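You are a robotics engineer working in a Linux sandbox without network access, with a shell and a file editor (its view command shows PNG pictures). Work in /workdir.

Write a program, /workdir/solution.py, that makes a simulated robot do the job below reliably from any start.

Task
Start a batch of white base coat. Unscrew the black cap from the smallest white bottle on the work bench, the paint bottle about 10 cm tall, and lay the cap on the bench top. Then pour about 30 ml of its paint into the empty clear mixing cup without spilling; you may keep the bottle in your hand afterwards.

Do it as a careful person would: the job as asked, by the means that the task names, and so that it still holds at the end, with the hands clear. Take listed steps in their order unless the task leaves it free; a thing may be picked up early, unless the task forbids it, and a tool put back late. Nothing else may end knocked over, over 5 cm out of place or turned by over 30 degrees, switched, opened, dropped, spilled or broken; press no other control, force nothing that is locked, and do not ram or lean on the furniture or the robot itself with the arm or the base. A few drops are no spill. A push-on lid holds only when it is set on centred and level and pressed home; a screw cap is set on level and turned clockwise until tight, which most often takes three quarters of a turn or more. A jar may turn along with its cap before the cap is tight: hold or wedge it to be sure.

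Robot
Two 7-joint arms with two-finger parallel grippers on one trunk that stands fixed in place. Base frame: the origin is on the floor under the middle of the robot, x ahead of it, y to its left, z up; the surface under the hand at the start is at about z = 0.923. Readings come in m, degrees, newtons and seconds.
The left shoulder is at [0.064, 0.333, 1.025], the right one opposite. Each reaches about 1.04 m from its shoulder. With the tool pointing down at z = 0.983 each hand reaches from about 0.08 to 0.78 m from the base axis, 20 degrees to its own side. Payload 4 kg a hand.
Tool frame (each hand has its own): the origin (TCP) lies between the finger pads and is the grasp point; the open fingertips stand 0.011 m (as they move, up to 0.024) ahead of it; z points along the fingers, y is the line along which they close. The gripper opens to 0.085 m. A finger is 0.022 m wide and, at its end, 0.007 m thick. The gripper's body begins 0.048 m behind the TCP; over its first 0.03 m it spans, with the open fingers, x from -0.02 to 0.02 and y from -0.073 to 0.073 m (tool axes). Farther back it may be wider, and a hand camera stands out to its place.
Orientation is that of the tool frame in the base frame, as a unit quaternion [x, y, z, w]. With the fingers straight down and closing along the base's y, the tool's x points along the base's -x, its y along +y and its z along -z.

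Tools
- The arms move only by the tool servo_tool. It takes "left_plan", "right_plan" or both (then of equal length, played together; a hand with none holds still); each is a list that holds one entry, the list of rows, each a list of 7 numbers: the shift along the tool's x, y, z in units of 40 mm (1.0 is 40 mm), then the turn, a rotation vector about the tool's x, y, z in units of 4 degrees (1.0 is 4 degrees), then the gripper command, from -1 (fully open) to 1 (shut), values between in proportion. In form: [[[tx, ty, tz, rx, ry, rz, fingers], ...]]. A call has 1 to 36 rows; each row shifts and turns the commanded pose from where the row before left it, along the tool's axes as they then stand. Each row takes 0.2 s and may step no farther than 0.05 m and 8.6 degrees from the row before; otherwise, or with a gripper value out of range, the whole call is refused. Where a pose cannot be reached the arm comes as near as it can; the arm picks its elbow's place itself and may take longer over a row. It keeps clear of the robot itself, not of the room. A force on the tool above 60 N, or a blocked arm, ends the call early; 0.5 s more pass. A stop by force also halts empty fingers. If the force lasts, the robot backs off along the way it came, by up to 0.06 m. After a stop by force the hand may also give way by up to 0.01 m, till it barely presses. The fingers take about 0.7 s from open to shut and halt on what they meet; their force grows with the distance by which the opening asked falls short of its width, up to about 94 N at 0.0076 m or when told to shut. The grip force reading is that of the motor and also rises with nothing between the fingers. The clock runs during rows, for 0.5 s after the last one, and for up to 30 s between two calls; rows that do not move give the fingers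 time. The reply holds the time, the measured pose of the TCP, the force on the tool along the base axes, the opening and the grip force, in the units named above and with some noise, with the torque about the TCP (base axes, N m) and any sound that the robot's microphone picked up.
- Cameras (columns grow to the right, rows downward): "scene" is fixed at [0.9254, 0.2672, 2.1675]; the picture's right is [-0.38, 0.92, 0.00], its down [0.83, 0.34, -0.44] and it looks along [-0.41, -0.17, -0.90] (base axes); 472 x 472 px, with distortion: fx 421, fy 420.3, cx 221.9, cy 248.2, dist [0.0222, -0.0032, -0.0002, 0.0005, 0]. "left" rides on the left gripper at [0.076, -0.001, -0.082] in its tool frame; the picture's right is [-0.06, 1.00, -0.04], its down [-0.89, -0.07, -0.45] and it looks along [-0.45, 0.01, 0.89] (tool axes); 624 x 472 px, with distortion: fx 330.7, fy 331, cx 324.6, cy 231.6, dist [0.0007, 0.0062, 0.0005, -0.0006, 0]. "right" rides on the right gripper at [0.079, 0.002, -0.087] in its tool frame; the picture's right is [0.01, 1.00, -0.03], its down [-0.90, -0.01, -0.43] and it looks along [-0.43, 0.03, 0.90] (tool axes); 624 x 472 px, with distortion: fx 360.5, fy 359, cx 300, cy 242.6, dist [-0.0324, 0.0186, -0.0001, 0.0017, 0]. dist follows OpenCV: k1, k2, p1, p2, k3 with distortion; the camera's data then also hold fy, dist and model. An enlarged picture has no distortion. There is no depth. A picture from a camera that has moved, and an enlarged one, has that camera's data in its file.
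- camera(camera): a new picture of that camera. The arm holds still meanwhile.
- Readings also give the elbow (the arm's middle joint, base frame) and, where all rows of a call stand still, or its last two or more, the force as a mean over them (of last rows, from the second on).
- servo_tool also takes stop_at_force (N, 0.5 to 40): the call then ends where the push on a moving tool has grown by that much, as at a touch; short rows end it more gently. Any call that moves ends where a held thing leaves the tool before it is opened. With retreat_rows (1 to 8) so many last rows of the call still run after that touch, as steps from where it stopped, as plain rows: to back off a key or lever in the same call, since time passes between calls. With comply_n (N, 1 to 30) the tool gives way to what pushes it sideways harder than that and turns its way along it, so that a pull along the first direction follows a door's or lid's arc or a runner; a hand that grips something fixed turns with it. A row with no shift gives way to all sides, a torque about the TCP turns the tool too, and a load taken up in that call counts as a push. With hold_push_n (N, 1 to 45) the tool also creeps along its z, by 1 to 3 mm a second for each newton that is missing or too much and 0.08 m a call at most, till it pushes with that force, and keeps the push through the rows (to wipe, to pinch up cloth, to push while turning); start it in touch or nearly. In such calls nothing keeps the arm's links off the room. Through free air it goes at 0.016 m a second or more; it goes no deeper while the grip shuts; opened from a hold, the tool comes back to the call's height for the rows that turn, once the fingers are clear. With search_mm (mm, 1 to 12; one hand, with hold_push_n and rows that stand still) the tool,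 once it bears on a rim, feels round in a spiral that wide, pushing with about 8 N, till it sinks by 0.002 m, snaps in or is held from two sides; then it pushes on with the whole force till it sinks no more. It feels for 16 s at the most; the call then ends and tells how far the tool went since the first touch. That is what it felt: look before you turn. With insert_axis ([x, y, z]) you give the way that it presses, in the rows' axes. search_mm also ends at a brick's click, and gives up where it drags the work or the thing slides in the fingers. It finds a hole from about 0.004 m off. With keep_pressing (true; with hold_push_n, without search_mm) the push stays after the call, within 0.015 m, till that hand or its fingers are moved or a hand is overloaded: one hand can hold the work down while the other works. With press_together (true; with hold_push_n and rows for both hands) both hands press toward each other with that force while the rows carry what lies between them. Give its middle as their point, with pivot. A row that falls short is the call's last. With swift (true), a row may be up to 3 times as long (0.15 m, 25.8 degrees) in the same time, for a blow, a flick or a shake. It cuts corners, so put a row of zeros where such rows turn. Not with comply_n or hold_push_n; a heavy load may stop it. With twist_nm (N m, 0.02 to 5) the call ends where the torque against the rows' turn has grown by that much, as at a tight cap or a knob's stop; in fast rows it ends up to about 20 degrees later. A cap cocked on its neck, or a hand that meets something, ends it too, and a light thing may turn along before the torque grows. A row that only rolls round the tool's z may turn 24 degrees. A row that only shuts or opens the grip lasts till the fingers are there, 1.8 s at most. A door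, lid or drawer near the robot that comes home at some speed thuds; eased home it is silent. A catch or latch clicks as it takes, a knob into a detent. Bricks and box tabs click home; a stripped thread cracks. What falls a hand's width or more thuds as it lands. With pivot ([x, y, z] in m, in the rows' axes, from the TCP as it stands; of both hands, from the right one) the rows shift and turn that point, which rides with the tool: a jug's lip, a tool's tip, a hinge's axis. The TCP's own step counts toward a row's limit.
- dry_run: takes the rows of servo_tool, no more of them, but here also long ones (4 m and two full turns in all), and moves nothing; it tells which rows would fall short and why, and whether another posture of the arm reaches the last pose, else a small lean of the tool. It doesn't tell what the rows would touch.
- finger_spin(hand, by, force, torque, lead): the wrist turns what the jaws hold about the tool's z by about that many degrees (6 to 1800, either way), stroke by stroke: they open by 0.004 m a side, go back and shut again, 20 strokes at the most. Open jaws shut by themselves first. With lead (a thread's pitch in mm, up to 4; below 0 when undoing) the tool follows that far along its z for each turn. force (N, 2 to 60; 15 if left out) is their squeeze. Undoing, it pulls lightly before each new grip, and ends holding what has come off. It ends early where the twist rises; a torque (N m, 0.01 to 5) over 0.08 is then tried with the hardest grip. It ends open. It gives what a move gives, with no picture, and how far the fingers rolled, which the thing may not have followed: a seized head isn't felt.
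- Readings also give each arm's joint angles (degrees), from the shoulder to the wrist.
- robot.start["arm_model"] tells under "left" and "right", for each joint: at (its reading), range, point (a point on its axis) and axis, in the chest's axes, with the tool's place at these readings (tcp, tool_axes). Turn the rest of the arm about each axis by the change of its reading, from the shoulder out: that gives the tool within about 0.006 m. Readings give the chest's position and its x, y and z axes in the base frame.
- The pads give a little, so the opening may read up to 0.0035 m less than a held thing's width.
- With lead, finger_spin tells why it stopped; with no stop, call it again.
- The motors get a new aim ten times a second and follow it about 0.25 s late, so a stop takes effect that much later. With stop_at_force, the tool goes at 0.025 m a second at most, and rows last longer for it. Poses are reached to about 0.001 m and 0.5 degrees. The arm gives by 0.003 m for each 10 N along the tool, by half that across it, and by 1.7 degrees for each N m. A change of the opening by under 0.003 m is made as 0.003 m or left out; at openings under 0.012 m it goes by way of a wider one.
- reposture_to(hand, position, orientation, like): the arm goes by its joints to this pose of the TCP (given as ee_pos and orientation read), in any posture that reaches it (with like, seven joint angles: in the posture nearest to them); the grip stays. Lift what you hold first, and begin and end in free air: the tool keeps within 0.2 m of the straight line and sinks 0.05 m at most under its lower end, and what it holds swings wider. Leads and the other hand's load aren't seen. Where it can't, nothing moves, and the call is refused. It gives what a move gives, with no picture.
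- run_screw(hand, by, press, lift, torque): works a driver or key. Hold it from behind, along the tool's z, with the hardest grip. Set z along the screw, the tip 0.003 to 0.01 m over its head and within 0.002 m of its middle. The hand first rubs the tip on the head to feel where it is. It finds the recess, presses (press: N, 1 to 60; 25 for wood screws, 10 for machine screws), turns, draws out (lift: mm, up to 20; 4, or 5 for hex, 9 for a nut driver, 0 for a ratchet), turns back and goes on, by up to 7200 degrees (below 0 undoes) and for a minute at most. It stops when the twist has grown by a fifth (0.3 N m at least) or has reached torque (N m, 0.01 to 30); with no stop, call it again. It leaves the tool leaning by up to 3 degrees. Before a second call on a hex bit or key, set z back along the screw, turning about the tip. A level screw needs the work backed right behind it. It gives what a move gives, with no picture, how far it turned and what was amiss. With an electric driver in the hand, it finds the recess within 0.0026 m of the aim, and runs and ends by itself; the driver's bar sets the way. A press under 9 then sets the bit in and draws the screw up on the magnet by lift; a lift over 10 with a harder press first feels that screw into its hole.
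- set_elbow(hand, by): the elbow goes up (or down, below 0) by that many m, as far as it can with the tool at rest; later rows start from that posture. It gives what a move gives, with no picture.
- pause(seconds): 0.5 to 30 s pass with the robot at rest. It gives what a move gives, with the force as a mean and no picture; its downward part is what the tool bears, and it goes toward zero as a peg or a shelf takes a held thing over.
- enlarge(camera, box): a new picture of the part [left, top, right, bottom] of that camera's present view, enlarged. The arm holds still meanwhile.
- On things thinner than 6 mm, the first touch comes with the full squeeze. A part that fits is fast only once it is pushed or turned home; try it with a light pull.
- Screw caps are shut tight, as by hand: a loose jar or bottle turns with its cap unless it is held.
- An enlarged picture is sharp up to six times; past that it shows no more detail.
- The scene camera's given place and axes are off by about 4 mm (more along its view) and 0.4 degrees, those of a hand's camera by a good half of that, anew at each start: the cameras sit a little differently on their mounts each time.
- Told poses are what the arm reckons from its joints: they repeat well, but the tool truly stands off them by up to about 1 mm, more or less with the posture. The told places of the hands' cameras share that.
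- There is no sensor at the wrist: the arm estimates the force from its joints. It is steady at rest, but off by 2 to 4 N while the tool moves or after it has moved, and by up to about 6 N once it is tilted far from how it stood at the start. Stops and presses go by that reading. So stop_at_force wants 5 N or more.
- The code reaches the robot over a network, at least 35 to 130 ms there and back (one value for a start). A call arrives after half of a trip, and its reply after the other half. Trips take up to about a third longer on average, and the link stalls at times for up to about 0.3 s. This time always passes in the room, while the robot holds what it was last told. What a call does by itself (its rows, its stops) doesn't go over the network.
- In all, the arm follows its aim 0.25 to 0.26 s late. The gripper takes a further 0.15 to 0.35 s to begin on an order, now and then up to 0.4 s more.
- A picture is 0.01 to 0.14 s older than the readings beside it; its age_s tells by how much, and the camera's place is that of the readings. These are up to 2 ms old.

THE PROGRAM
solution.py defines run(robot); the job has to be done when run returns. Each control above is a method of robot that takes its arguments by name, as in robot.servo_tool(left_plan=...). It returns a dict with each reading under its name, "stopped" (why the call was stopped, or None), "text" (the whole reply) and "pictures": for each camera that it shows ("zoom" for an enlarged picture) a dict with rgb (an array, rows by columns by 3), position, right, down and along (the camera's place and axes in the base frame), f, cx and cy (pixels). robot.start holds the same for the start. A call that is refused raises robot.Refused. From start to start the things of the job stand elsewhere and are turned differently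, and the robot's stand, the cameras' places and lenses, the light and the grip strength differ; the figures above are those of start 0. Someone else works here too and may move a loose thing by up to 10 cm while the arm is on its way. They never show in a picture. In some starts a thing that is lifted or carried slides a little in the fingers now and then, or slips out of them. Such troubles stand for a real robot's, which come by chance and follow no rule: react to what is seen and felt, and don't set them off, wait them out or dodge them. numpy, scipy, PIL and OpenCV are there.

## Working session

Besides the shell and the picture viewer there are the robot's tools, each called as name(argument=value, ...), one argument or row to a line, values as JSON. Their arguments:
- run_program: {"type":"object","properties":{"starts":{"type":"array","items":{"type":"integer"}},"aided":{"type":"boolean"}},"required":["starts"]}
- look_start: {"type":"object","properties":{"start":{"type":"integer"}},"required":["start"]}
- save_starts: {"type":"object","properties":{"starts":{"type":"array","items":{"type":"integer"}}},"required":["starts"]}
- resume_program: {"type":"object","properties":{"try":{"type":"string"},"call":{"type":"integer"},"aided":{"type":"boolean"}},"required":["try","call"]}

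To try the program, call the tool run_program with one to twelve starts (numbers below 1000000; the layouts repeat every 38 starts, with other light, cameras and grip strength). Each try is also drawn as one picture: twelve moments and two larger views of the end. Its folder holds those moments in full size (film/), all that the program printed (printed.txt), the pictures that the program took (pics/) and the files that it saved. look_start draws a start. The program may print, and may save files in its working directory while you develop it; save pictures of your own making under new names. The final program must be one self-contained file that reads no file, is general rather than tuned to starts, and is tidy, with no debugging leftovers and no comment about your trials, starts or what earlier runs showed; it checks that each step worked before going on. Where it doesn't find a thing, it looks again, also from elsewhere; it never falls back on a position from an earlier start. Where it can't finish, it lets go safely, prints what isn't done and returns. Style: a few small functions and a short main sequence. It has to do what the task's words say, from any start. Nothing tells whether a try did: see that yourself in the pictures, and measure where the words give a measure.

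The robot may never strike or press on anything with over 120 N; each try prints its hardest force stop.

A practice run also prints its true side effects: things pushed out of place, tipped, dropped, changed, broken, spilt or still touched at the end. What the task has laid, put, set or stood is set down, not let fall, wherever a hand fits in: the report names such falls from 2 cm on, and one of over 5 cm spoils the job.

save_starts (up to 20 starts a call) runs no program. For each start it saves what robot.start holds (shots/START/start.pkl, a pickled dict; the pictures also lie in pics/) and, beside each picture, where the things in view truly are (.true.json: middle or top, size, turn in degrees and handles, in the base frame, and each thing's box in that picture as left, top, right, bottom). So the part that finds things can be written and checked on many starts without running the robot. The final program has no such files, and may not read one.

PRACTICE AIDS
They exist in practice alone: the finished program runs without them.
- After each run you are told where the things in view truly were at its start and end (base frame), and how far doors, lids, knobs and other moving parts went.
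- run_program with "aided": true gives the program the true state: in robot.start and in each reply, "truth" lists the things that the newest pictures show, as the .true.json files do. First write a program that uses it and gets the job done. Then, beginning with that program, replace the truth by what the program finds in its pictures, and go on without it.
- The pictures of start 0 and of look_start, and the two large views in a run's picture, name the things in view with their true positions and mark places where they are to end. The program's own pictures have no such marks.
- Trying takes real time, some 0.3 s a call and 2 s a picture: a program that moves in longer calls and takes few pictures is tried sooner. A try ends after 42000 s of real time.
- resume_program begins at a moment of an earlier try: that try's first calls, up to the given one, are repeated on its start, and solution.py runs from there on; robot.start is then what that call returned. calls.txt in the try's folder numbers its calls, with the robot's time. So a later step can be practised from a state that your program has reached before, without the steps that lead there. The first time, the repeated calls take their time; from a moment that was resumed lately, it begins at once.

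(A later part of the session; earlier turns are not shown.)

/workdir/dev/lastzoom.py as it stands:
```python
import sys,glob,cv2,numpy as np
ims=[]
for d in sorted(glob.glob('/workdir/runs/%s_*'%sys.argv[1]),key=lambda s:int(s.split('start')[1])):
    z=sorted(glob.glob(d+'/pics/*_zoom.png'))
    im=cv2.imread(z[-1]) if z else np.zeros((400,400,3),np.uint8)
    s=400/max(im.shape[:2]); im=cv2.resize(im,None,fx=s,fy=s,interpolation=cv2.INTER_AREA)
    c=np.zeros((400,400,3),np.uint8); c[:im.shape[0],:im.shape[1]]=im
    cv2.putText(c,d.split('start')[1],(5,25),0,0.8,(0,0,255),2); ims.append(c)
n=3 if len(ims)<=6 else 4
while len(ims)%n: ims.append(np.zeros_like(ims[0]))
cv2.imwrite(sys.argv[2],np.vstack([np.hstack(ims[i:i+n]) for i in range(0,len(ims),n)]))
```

run_program(
  starts=[972709,581500,410071,552357,739639,247006,650188,294746,801078,370080,626114,9534],
)

```text
start 972709: the program ran to its end; ended at 242 s after 125 calls; force stops 0; side effects: none; picture: runs/044_start972709/film.png
truly, at the start (base frame, m): white paint bottle middle [0.409, -0.04, 0.973], turned 138.0 degrees; work bench top top [0.583, 0.146, 0.925], turned -91.0 degrees; mixing cup middle [0.737, 0.127, 0.966], turned -20.0 degrees; bottle cap middle [0.409, -0.04, 1.017], turned 138.0 degrees; bottle cap middle [0.562, 0.163, 1.084], turned -41.0 degrees; gloss clear bottle middle [0.562, 0.163, 1.008], turned -41.0 degrees; bottle cap middle [0.555, 0.389, 1.121], turned -65.0 degrees; paper slip middle [0.533, -0.112, 0.928], its own corners [[0.506, -0.101, 0.927], [0.538, -0.141, 0.927], [0.56, -0.124, 0.927], [0.528, -0.083, 0.927]], 100% lying open; cup lid middle [0.533, -0.112, 0.928], turned -91.0 degrees; nitrile glove middle [0.562, -0.27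, 0.936]; reducer bottle middle [0.555, 0.389, 1.026], turned -65.0 degrees
truly, at the end (base frame, m): white paint bottle middle [0.739, 0.142, 1.251], turned 140.0 degrees; work bench top top [0.583, 0.146, 0.925], turned -91.0 degrees; mixing cup middle [0.737, 0.127, 0.966], turned -20.0 degrees; paper slip middle [0.533, -0.112, 0.928], its own corners [[0.506, -0.101, 0.927], [0.538, -0.141, 0.927], [0.56, -0.124, 0.927], [0.528, -0.083, 0.927]], 100% lying open; cup lid middle [0.533, -0.112, 0.928], turned -91.0 degrees; nitrile glove middle [0.757, -0.258, 0.936]; bottle cap middle [0.562, 0.163, 1.084], turned -41.0 degrees; gloss clear bottle middle [0.562, 0.163, 1.008], turned -41.0 degrees; nitrile glove middle [0.562, -0.27, 0.936]; bottle cap middle [0.38, 0.04, 0.933], turned -5.0 degrees; bottle cap middle [0.555, 0.389, 1.121], turned -65.0 degrees; cotton swab middle [0.779, 0.333, 0.926], turned -57.0 degrees; masking film roll middle [0.799, -0.415, 0.934], turned -23.0 degrees; reducer bottle middle [0.555, 0.389, 1.026], turned -65.0 degrees; candy paint bottle middle [0.647, 0.422, 0.973], turned -53.0 degrees
Done: the cap lies on the bench and the cup holds 30 ml.

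start 581500: the program ran to its end; ended at 327 s after 166 calls; force stops 0; side effects: none; picture: runs/044_start581500/film.png
truly, at the start (base frame, m): white paint bottle middle [0.424, 0.132, 0.972], turned -67.0 degrees; work bench top top [0.606, -0.06, 0.924], turned 83.0 degrees; mixing cup middle [0.752, -0.11, 0.965], turned 120.0 degrees; bottle cap middle [0.424, 0.132, 1.016], turned -67.0 degrees; cotton swab middle [0.4, -0.131, 0.926], turned -157.0 degrees; bottle cap middle [0.598, -0.282, 1.12], turned 76.0 degrees; bottle cap middle [0.626, -0.083, 1.083], turned 53.0 degrees; bottle cap middle [0.538, -0.328, 1.016], turned 97.0 degrees; reducer bottle middle [0.598, -0.282, 1.025], turned 76.0 degrees; gloss clear bottle middle [0.626, -0.083, 1.007], turned 53.0 degrees; nitrile glove middle [0.47, 0.358, 0.935]; candy paint bottle middle [0.538, -0.328, 0.972], turned 97.0 degrees; paper towel middle [0.351, -0.402, 0.935], its own corners [[0.446, -0.466, 0.931], [0.425, -0.326, 0.928], [0.257, -0.332, 0.925], [0.28, -0.482, 0.924]], 82% lying open; masking film roll middle [0.442, 0.518, 0.934], turned 151.0 degrees
truly, at the end (base frame, m): white paint bottle middle [0.753, -0.12, 1.252], turned -112.0 degrees; work bench top top [0.606, -0.06, 0.924], turned 83.0 degrees; mixing cup middle [0.752, -0.11, 0.965], turned 120.0 degrees; paper slip middle [0.68, 0.193, 0.927], its own corners [[0.705, 0.179, 0.926], [0.677, 0.222, 0.926], [0.654, 0.207, 0.926], [0.682, 0.164, 0.926]], 100% lying open; cup lid middle [0.68, 0.193, 0.927], turned 83.0 degrees; gloss clear bottle middle [0.626, -0.083, 1.007], turned 53.0 degrees; bottle cap middle [0.626, -0.083, 1.083], turned 53.0 degrees; bottle cap middle [0.598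, -0.282, 1.12], turned 76.0 degrees; nitrile glove middle [0.665, 0.353, 0.935]; reducer bottle middle [0.598, -0.282, 1.025], turned 76.0 degrees; bottle cap middle [0.381, 0.058, 0.932], turned -109.0 degrees; nitrile glove middle [0.47, 0.358, 0.935]; bottle cap middle [0.538, -0.328, 1.016], turned 97.0 degrees; cotton swab middle [0.4, -0.131, 0.926], turned -157.0 degrees; candy paint bottle middle [0.538, -0.328, 0.972], turned 97.0 degrees
Starting over: the left hand has lost what it held.
Done: the cap lies on the bench and the cup holds 31 ml.

start 410071: the program ran to its end; ended at 244 s after 131 calls; force stops 0; side effects: none; picture: runs/044_start410071/film.png
truly, at the start (base frame, m): white paint bottle middle [0.75, -0.106, 0.959], turned 180.0 degrees; mixing cup middle [0.719, 0.087, 0.952], turned 146.0 degrees
truly, at the end (base frame, m): white paint bottle middle [0.714, 0.096, 1.248], turned -105.0 degrees; work bench top top [0.927, 0.164, 0.911], turned -87.0 degrees; mixing cup middle [0.719, 0.087, 0.952], turned 146.0 degrees; bottle cap middle [0.662, -0.082, 0.919], turned 55.0 degrees; bottle cap middle [0.899, 0.185, 1.07], turned -101.0 degrees; paper slip middle [0.897, -0.097, 0.914], its own corners [[0.869, -0.088, 0.913], [0.905, -0.126, 0.913], [0.925, -0.106, 0.913], [0.89, -0.068, 0.913]], 100% lying open; cup lid middle [0.897, -0.097, 0.914], turned -87.0 degrees; gloss clear bottle middle [0.899, 0.185, 0.994], turned -101.0 degrees; nitrile glove middle [0.938, -0.252, 0.922]; bottle cap middle [0.899, 0.396, 1.107], turned -141.0 degrees; reducer bottle middle [0.899, 0.396, 1.012], turned -141.0 degrees
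Done: the cap lies on the bench and the cup holds 30 ml.

start 552357: the program ran to its end; ended at 292 s after 158 calls; force stops 0; side effects: none; picture: runs/044_start552357/film.png
truly, at the start (base frame, m): white paint bottle middle [0.686, -0.18, 0.978], turned -157.0 degrees; work bench top top [0.576, 0.067, 0.93], turned -95.0 degrees; mixing cup middle [0.346, -0.121, 0.971], turned 54.0 degrees; bottle cap middle [0.549, 0.094, 1.089], turned -92.0 degrees; gloss clear bottle middle [0.549, 0.094, 1.013], turned -92.0 degrees; paper slip middle [0.511, -0.188, 0.933], its own corners [[0.484, -0.175, 0.932], [0.514, -0.217, 0.932], [0.537, -0.201, 0.932], [0.507, -0.158, 0.932]], 100% lying open; cup lid middle [0.511, -0.188, 0.933], turned -95.0 degrees; bottle cap middle [0.575, 0.303, 1.126], turned -102.0 degrees; nitrile glove middle [0.53, -0.347, 0.941]; reducer bottle middle [0.575, 0.303, 1.031], turned -102.0 degrees; bottle cap middle [0.686, -0.18, 1.022], turned -157.0 degrees
truly, at the end (base frame, m): white paint bottle middle [0.322, -0.036, 1.264], turned -133.0 degrees; work bench top top [0.576, 0.067, 0.93], turned -95.0 degrees; mixing cup middle [0.316, -0.043, 0.971], turned 54.0 degrees; paper slip middle [0.511, -0.188, 0.933], its own corners [[0.484, -0.175, 0.932], [0.514, -0.217, 0.932], [0.537, -0.201, 0.932], [0.507, -0.158, 0.932]], 100% lying open; cup lid middle [0.511, -0.188, 0.933], turned -95.0 degrees; bottle cap middle [0.399, -0.021, 0.938], turned 83.0 degrees; nitrile glove middle [0.53, -0.347, 0.941]; bottle cap middle [0.549, 0.094, 1.089], turned -92.0 degrees; gloss clear bottle middle [0.549, 0.094, 1.013], turned -92.0 degrees; wrapped panel pack middle [0.481, -0.615, 0.946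], turned -89.0 degrees; tracing pad middle [0.48, -0.633, 0.966], turned -90.0 degrees; sketch pad middle [0.488, -0.633, 0.976], turned -89.0 degrees; nitrile glove middle [0.726, -0.346, 0.941]; bottle cap middle [0.575, 0.303, 1.126], turned -102.0 degrees; plastic bag middle [0.252, -0.675, 0.964]
Looking again: the cup is no longer where it was seen.
Done: the cap lies on the bench and the cup holds 30 ml.

start 739639: the program ran to its end; ended at 237 s after 125 calls; force stops 0; side effects: none; picture: runs/044_start739639/film.png
truly, at the start (base frame, m): white paint bottle middle [0.728, -0.154, 0.961], turned -44.0 degrees; work bench top top [0.581, 0.148, 0.912], turned -91.0 degrees; mixing cup middle [0.717, 0.099, 0.953], turned 75.0 degrees; bottle cap middle [0.535, 0.177, 1.071], turned -109.0 degrees; gloss clear bottle middle [0.535, 0.177, 0.995], turned -109.0 degrees; paper slip middle [0.533, -0.111, 0.915], its own corners [[0.506, -0.099, 0.914], [0.539, -0.14, 0.914], [0.561, -0.122, 0.914], [0.528, -0.082, 0.914]], 100% lying open; cup lid middle [0.533, -0.111, 0.915], turned -91.0 degrees; bottle cap middle [0.554, 0.386, 1.108], turned -134.0 degrees; nitrile glove middle [0.564, -0.268, 0.923]; reducer bottle middle [0.554, 0.386, 1.014], turned -134.0 degrees; bottle cap middle [0.728, -0.154, 1.004], turned -44.0 degrees
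truly, at the end (base frame, m): white paint bottle middle [0.713, 0.115, 1.232], turned 12.0 degrees; work bench top top [0.581, 0.148, 0.912], turned -91.0 degrees; mixing cup middle [0.717, 0.099, 0.953], turned 75.0 degrees; paper slip middle [0.533, -0.111, 0.915], its own corners [[0.506, -0.099, 0.914], [0.539, -0.14, 0.914], [0.561, -0.122, 0.914], [0.528, -0.082, 0.914]], 100% lying open; cup lid middle [0.533, -0.111, 0.915], turned -91.0 degrees; nitrile glove middle [0.759, -0.254, 0.924]; nitrile glove middle [0.564, -0.268, 0.923]; bottle cap middle [0.535, 0.177, 1.071], turned -109.0 degrees; gloss clear bottle middle [0.535, 0.177, 0.995], turned -109.0 degrees; bottle cap middle [0.36, -0.041, 0.921], turned -174.0 degrees; masking film roll middle [0.802, -0.411, 0.921], turned -23.0 degrees; cotton swab middle [0.812, 0.305, 0.914], turned -39.0 degrees; reducer bottle middle [0.554, 0.386, 1.014], turned -134.0 degrees; bottle cap middle [0.623, 0.42, 1.004], turned -128.0 degrees; candy paint bottle middle [0.623, 0.42, 0.961], turned -128.0 degrees
Done: the cap lies on the bench and the cup holds 30 ml.

start 247006: the program ran to its end; ended at 232 s after 128 calls; force stops 0; side effects: none; picture: runs/044_start247006/film.png
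truly, at the start (base frame, m): white paint bottle middle [0.412, -0.071, 0.967], turned 129.0 degrees; work bench top top [0.566, 0.147, 0.919], turned -91.0 degrees; mixing cup middle [0.359, 0.098, 0.96], turned -101.0 degrees; bottle cap middle [0.412, -0.071, 1.011], turned 129.0 degrees; bottle cap middle [0.535, 0.163, 1.078], turned -90.0 degrees; gloss clear bottle middle [0.535, 0.163, 1.002], turned -90.0 degrees; bottle cap middle [0.529, 0.371, 1.115], turned -29.0 degrees; paper slip middle [0.517, -0.112, 0.922], its own corners [[0.49, -0.1, 0.921], [0.522, -0.141, 0.921], [0.544, -0.123, 0.921], [0.511, -0.083, 0.921]], 100% lying open; cup lid middle [0.517, -0.112, 0.922], turned -91.0 degrees; reducer bottle middle [0.529, 0.371, 1.02], turned -29.0 degrees; nitrile glove middle [0.546, -0.269, 0.93]
truly, at the end (base frame, m): white paint bottle middle [0.36, 0.108, 1.239], turned 137.0 degrees; work bench top top [0.566, 0.147, 0.919], turned -91.0 degrees; mixing cup middle [0.359, 0.098, 0.96], turned -101.0 degrees; bottle cap middle [0.34, -0.039, 0.927], turned -16.0 degrees; paper slip middle [0.517, -0.112, 0.922], its own corners [[0.49, -0.1, 0.921], [0.522, -0.141, 0.921], [0.544, -0.123, 0.921], [0.511, -0.083, 0.921]], 100% lying open; cup lid middle [0.517, -0.112, 0.922], turned -91.0 degrees; bottle cap middle [0.535, 0.163, 1.078], turned -90.0 degrees; nitrile glove middle [0.546, -0.269, 0.93]; gloss clear bottle middle [0.535, 0.163, 1.002], turned -90.0 degrees; bottle cap middle [0.529, 0.371, 1.115], turned -29.0 degrees; reducer bottle middle [0.529, 0.371, 1.02], turned -29.0 degrees; nitrile glove middle [0.741, -0.257, 0.93]
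Done: the cap lies on the bench and the cup holds 30 ml.

start 650188: the program ran to its end; ended at 231 s after 121 calls; force stops 0; side effects: none; picture: runs/044_start650188/film.png
truly, at the start (base frame, m): white paint bottle middle [0.744, -0.212, 0.978], turned -164.0 degrees; work bench top top [0.55, 0.103, 0.929], turned -91.0 degrees; mixing cup middle [0.382, -0.095, 0.97], turned 42.0 degrees; bottle cap middle [0.515, 0.112, 1.088], turned -75.0 degrees; gloss clear bottle middle [0.515, 0.112, 1.012], turned -75.0 degrees; bottle cap middle [0.514, 0.336, 1.125], turned -124.0 degrees; paper slip middle [0.504, -0.156, 0.932], its own corners [[0.476, -0.145, 0.931], [0.509, -0.185, 0.931], [0.531, -0.167, 0.931], [0.498, -0.127, 0.931]], 100% lying open; cup lid middle [0.504, -0.156, 0.933], turned -91.0 degrees; reducer bottle middle [0.514, 0.336, 1.031], turned -124.0 degrees; nitrile glove middle [0.535, -0.313, 0.94]; bottle cap middle [0.595, 0.369, 1.021], turned -126.0 degrees
truly, at the end (base frame, m): white paint bottle middle [0.386, -0.089, 1.263], turned -110.0 degrees; work bench top top [0.55, 0.103, 0.929], turned -91.0 degrees; mixing cup middle [0.382, -0.095, 0.97], turned 42.0 degrees; nitrile glove middle [0.535, -0.313, 0.94]; paper slip middle [0.504, -0.156, 0.932], its own corners [[0.476, -0.145, 0.931], [0.509, -0.185, 0.931], [0.531, -0.167, 0.931], [0.498, -0.127, 0.931]], 100% lying open; cup lid middle [0.504, -0.156, 0.933], turned -91.0 degrees; bottle cap middle [0.515, 0.112, 1.088], turned -75.0 degrees; bottle cap middle [0.501, -0.039, 0.938], turned 80.0 degrees; gloss clear bottle middle [0.515, 0.112, 1.012], turned -75.0 degrees; tracing pad middle [0.508, -0.585, 0.965], turned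 -82.0 degrees; sketch pad middle [0.514, -0.595, 0.975], turned -84.0 degrees; wrapped panel pack middle [0.505, -0.585, 0.946], turned -85.0 degrees; plastic bag middle [0.281, -0.661, 0.963]; nitrile glove middle [0.73, -0.298, 0.941]; stir stick middle [0.598, -0.599, 0.984], turned -94.0 degrees
Done: the cap lies on the bench and the cup holds 29 ml.

start 294746: the program ran to its end; ended at 239 s after 131 calls; force stops 0; side effects: none; picture: runs/044_start294746/film.png
truly, at the start (base frame, m): white paint bottle middle [0.446, -0.19, 0.971], turned -76.0 degrees; work bench top top [0.56, 0.095, 0.923], turned -89.0 degrees; mixing cup middle [0.386, 0.114, 0.964], turned -34.0 degrees; bottle cap middle [0.518, 0.115, 1.082], turned -130.0 degrees; gloss clear bottle middle [0.518, 0.115, 1.006], turned -130.0 degrees; bottle cap middle [0.446, -0.19, 1.015], turned -76.0 degrees; bottle cap middle [0.523, 0.32, 1.119], turned -52.0 degrees; reducer bottle middle [0.523, 0.32, 1.024], turned -52.0 degrees; paper slip middle [0.522, -0.165, 0.926], its own corners [[0.494, -0.155, 0.925], [0.529, -0.194, 0.925], [0.55, -0.175, 0.925], [0.516, -0.136, 0.925]], 100% lying open; cup lid middle [0.522, -0.165, 0.926], turned -89.0 degrees; nitrile glove middle [0.558, -0.321, 0.933]; bottle cap middle [0.598, 0.387, 1.015], turned -101.0 degrees
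truly, at the end (base frame, m): white paint bottle middle [0.383, 0.124, 1.257], turned -37.0 degrees; work bench top top [0.56, 0.095, 0.923], turned -89.0 degrees; mixing cup middle [0.386, 0.114, 0.964], turned -34.0 degrees; bottle cap middle [0.361, -0.1, 0.931], turned 158.0 degrees; paper slip middle [0.522, -0.165, 0.926], its own corners [[0.494, -0.155, 0.925], [0.529, -0.194, 0.925], [0.55, -0.175, 0.925], [0.516, -0.136, 0.925]], 100% lying open; cup lid middle [0.522, -0.165, 0.926], turned -89.0 degrees; bottle cap middle [0.518, 0.115, 1.082], turned -130.0 degrees; gloss clear bottle middle [0.518, 0.115, 1.006], turned -130.0 degrees; bottle cap middle [0.523, 0.32, 1.119], turned -52.0 degrees; nitrile glove middle [0.558, -0.321, 0.933]; reducer bottle middle [0.523, 0.32, 1.024], turned -52.0 degrees; bottle cap middle [0.598, 0.387, 1.015], turned -101.0 degrees; nitrile glove middle [0.752, -0.3, 0.934]; candy paint bottle middle [0.598, 0.387, 0.971], turned -101.0 degrees
Done: the cap lies on the bench and the cup holds 29 ml.

start 801078: the program ran to its end; ended at 251 s after 128 calls; force stops 0; side effects: none; picture: runs/044_start801078/film.png
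truly, at the start (base frame, m): white paint bottle middle [0.422, -0.179, 0.971], turned -167.0 degrees; work bench top top [0.569, 0.144, 0.923], turned -90.0 degrees; mixing cup middle [0.388, -0.031, 0.964], turned -59.0 degrees; bottle cap middle [0.544, 0.173, 1.082], turned -120.0 degrees; bottle cap middle [0.422, -0.179, 1.015], turned -167.0 degrees; gloss clear bottle middle [0.544, 0.173, 1.006], turned -120.0 degrees; paper slip middle [0.525, -0.116, 0.926], its own corners [[0.497, -0.105, 0.925], [0.53, -0.144, 0.925], [0.552, -0.126, 0.925], [0.519, -0.087, 0.925]], 100% lying open; cup lid middle [0.525, -0.116, 0.926], turned -90.0 degrees; nitrile glove middle [0.557, -0.273, 0.933]; bottle cap middle [0.537, 0.387, 1.119], turned -74.0 degrees; tracing pad middle [0.531, -0.544, 0.961], turned -81.0 degrees; sketch pad middle [0.538, -0.556, 0.972], turned -83.0 degrees; plastic bag middle [0.305, -0.621, 0.956]; reducer bottle middle [0.537, 0.387, 1.024], turned -74.0 degrees; wrapped panel pack middle [0.529, -0.544, 0.94], turned -84.0 degrees; cotton swab middle [0.745, 0.214, 0.924], turned -20.0 degrees
truly, at the end (base frame, m): white paint bottle middle [0.388, -0.021, 1.256], turned -109.0 degrees; work bench top top [0.569, 0.144, 0.923], turned -90.0 degrees; mixing cup middle [0.388, -0.031, 0.964], turned -59.0 degrees; paper slip middle [0.525, -0.116, 0.926], its own corners [[0.497, -0.105, 0.925], [0.53, -0.144, 0.925], [0.552, -0.126, 0.925], [0.519, -0.087, 0.925]], 100% lying open; cup lid middle [0.525, -0.116, 0.926], turned -90.0 degrees; nitrile glove middle [0.557, -0.273, 0.933]; bottle cap middle [0.544, 0.173, 1.082], turned -120.0 degrees; bottle cap middle [0.3, 0.079, 0.931], turned 122.0 degrees; gloss clear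 bottle middle [0.544, 0.173, 1.006], turned -120.0 degrees; tracing pad middle [0.531, -0.544, 0.961], turned -81.0 degrees; sketch pad middle [0.538, -0.556, 0.972], turned -83.0 degrees; wrapped panel pack middle [0.529, -0.544, 0.94], turned -84.0 degrees; nitrile glove middle [0.751, -0.256, 0.934]; plastic bag middle [0.305, -0.621, 0.956]; stir stick middle [0.626, -0.558, 0.982], turned -93.0 degrees; bottle cap middle [0.537, 0.387, 1.119], turned -74.0 degrees
Done: the cap lies on the bench and the cup holds 30 ml.

start 370080: the program ran to its end; ended at 248 s after 128 calls; force stops 0; side effects: none; picture: runs/044_start370080/film.png
truly, at the start (base frame, m): white paint bottle middle [0.771, -0.103, 0.959], turned 130.0 degrees; work bench top top [0.552, 0.135, 0.911], turned -92.0 degrees; mixing cup middle [0.3, -0.078, 0.952], turned 78.0 degrees; bottle cap middle [0.503, 0.158, 1.07], turned -88.0 degrees; gloss clear bottle middle [0.503, 0.158, 0.994], turned -88.0 degrees; bottle cap middle [0.519, 0.36, 1.107], turned -34.0 degrees; paper slip middle [0.499, -0.123, 0.914], its own corners [[0.472, -0.111, 0.913], [0.504, -0.152, 0.913], [0.526, -0.135, 0.913], [0.494, -0.094, 0.913]], 100% lying open; cup lid middle [0.499, -0.123, 0.914], turned -92.0 degrees; nitrile glove middle [0.526, -0.281, 0.922]; reducer bottle middle [0.519, 0.36, 1.012], turned -34.0 degrees
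truly, at the end (base frame, m): white paint bottle middle [0.308, -0.072, 1.244], turned 151.0 degrees; work bench top top [0.552, 0.135, 0.911], turned -92.0 degrees; mixing cup middle [0.3, -0.078, 0.952], turned 78.0 degrees; nitrile glove middle [0.526, -0.281, 0.922]; paper slip middle [0.499, -0.123, 0.914], its own corners [[0.472, -0.111, 0.913], [0.504, -0.152, 0.913], [0.526, -0.135, 0.913], [0.494, -0.094, 0.913]], 100% lying open; cup lid middle [0.499, -0.123, 0.914], turned -92.0 degrees; bottle cap middle [0.481, -0.02, 0.919], turned -46.0 degrees; bottle cap middle [0.503, 0.158, 1.07], turned -88.0 degrees; tracing pad middle [0.492, -0.552, 0.945], turned -83.0 degrees; plastic bag middle [0.264, -0.622, 0.945]; sketch pad middle [0.499, -0.563, 0.956], turned -85.0 degrees; wrapped panel pack middle [0.49, -0.552, 0.927], turned -86.0 degrees; gloss clear bottle middle [0.503, 0.158, 0.994], turned -88.0 degrees; stir stick middle [0.586, -0.568, 0.965], turned -95.0 degrees; nitrile glove middle [0.721, -0.271, 0.922]
Done: the cap lies on the bench and the cup holds 30 ml.

start 626114: the program ran to its end; ended at 259 s after 136 calls; force stops 0; side effects: none; picture: runs/044_start626114/film.png
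truly, at the start (base frame, m): white paint bottle middle [0.438, 0.141, 0.967], turned 139.0 degrees; work bench top top [0.604, -0.129, 0.919], turned 94.0 degrees; mixing cup middle [0.831, -0.138, 0.96], turned -25.0 degrees; bottle cap middle [0.438, 0.141, 1.01], turned 139.0 degrees; nitrile glove middle [0.394, 0.257, 0.93]; bottle cap middle [0.637, -0.137, 1.077], turned 136.0 degrees; cotton swab middle [0.357, -0.267, 0.92], turned 146.0 degrees; gloss clear bottle middle [0.637, -0.137, 1.001], turned 136.0 degrees; masking film roll middle [0.338, 0.41, 0.927], turned 162.0 degrees; bottle cap middle [0.639, -0.347, 1.114], turned 39.0 degrees; nitrile glove middle [0.587, 0.287, 0.929]; paper slip middle [0.63, 0.133, 0.922], its own corners [[0.658, 0.124, 0.921], [0.622, 0.161, 0.921], [0.602, 0.142, 0.921], [0.638, 0.104, 0.921]], 100% lying open; cup lid middle [0.63, 0.133, 0.922], turned 94.0 degrees; reducer bottle middle [0.639, -0.347, 1.02], turned 39.0 degrees; bottle cap middle [0.581, -0.401, 1.01], turned 115.0 degrees
truly, at the end (base frame, m): white paint bottle middle [0.838, -0.122, 1.237], turned 165.0 degrees; work bench top top [0.604, -0.129, 0.919], turned 94.0 degrees; mixing cup middle [0.831, -0.138, 0.96], turned -25.0 degrees; bottle cap middle [0.639, -0.347, 1.114], turned 39.0 degrees; reducer bottle middle [0.639, -0.347, 1.02], turned 39.0 degrees; bottle cap middle [0.637, -0.137, 1.077], turned 136.0 degrees; bottle cap middle [0.581, -0.401, 1.01], turned 115.0 degrees; gloss clear bottle middle [0.637, -0.137, 1.001], turned 136.0 degrees; candy paint bottle middle [0.581, -0.401, 0.967], turned 115.0 degrees; sanding pad middle [0.688, -0.463, 0.92], turned 93.0 degrees; paper towel middle [0.418, -0.515,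 0.934], its own corners [[0.524, -0.558, 0.924], [0.471, -0.425, 0.922], [0.311, -0.481, 0.919], [0.369, -0.574, 0.919]], 74% lying open; right glasses arm middle [0.422, -0.605, 0.925], turned to 0.0 degrees (shut 84.0, open 0.0); bottle cap middle [0.377, 0.063, 0.927], turned -21.0 degrees; paper slip middle [0.63, 0.133, 0.922], its own corners [[0.658, 0.124, 0.921], [0.622, 0.161, 0.921], [0.602, 0.142, 0.921], [0.638, 0.104, 0.921]], 100% lying open; cup lid middle [0.63, 0.133, 0.922], turned 94.0 degrees
truly, parts that move: right glasses arm turns from 84 (shut) to 0 (open) degrees: 0 at the start, 0 to 0 on the way, 0 at the end
Done: the cap lies on the bench and the cup holds 30 ml.

start 9534: the program ran to its end; ended at 242 s after 128 calls; force stops 0; side effects: none; picture: runs/044_start9534/film.png
truly, at the start (base frame, m): white paint bottle middle [0.588, -0.023, 0.965], turned -61.0 degrees; work bench top top [0.76, 0.166, 0.917], turned -96.0 degrees; mixing cup middle [0.746, 0.017, 0.958], turned 15.0 degrees; bottle cap middle [0.588, -0.023, 1.009], turned -61.0 degrees; bottle cap middle [0.724, 0.2, 1.076], turned -149.0 degrees; gloss clear bottle middle [0.724, 0.2, 1.0], turned -149.0 degrees
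truly, at the end (base frame, m): white paint bottle middle [0.743, 0.026, 1.247], turned 12.0 degrees; work bench top top [0.76, 0.166, 0.917], turned -96.0 degrees; mixing cup middle [0.746, 0.017, 0.958], turned 15.0 degrees; paper slip middle [0.69, -0.088, 0.92], its own corners [[0.663, -0.074, 0.919], [0.692, -0.117, 0.919], [0.716, -0.101, 0.919], [0.687, -0.058, 0.919]], 100% lying open; cup lid middle [0.69, -0.088, 0.92], turned -96.0 degrees; nitrile glove middle [0.706, -0.247, 0.927]; bottle cap middle [0.724, 0.2, 1.076], turned -149.0 degrees; nitrile glove middle [0.901, -0.251, 0.928]; bottle cap middle [0.459, -0.02, 0.925], turned 160.0 degrees; gloss clear bottle middle [0.724, 0.2, 1.0], turned -149.0 degrees; tracing pad middle [0.653, -0.515, 0.954], turned -87.0 degrees; sketch pad middle [0.659, -0.527, 0.965], turned -89.0 degrees; masking film roll middle [0.93, -0.41, 0.926], turned -28.0 degrees; wrapped panel pack middle [0.651, -0.515, 0.934], turned -90.0 degrees; bottle cap middle [0.764, 0.391, 1.113], turned -124.0 degrees; stir stick middle [0.744, -0.538, 0.974], turned -99.0 degrees
Done: the cap lies on the bench and the cup holds 29 ml.
```

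```bash
cd /workdir && python3 dev/lastzoom.py 044 dev/z044.png && python3 -c "
import cv2,numpy as np
im=cv2.imread('dev/z044.png'); cv2.imwrite('dev/z044.png',np.vstack([im[k:k+302] for k in (0,400,800)]))"; cmp solution.py dev/final_044.py && echo same
```

```text
same
```

View /workdir/dev/z044.png

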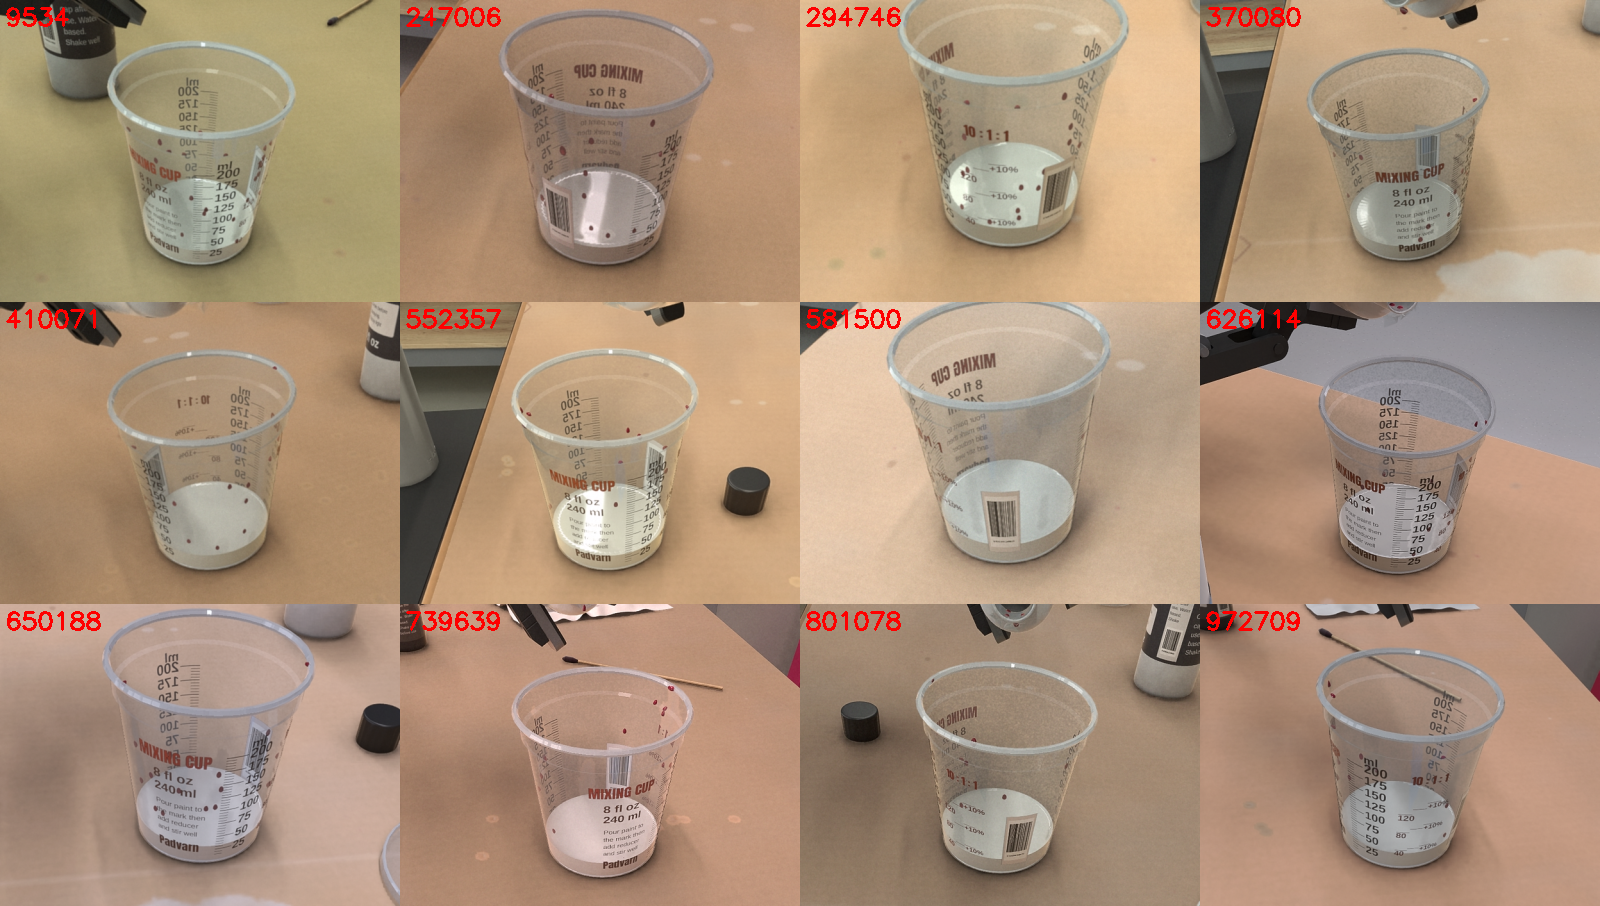

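```bash
cd /workdir && cmp solution.py dev/final_044.py && echo same && wc -l solution.py && ls runs | tail -5
```

```text
same
1064 solution.py
044_start650188
044_start739639
044_start801078
044_start9534
044_start972709
```

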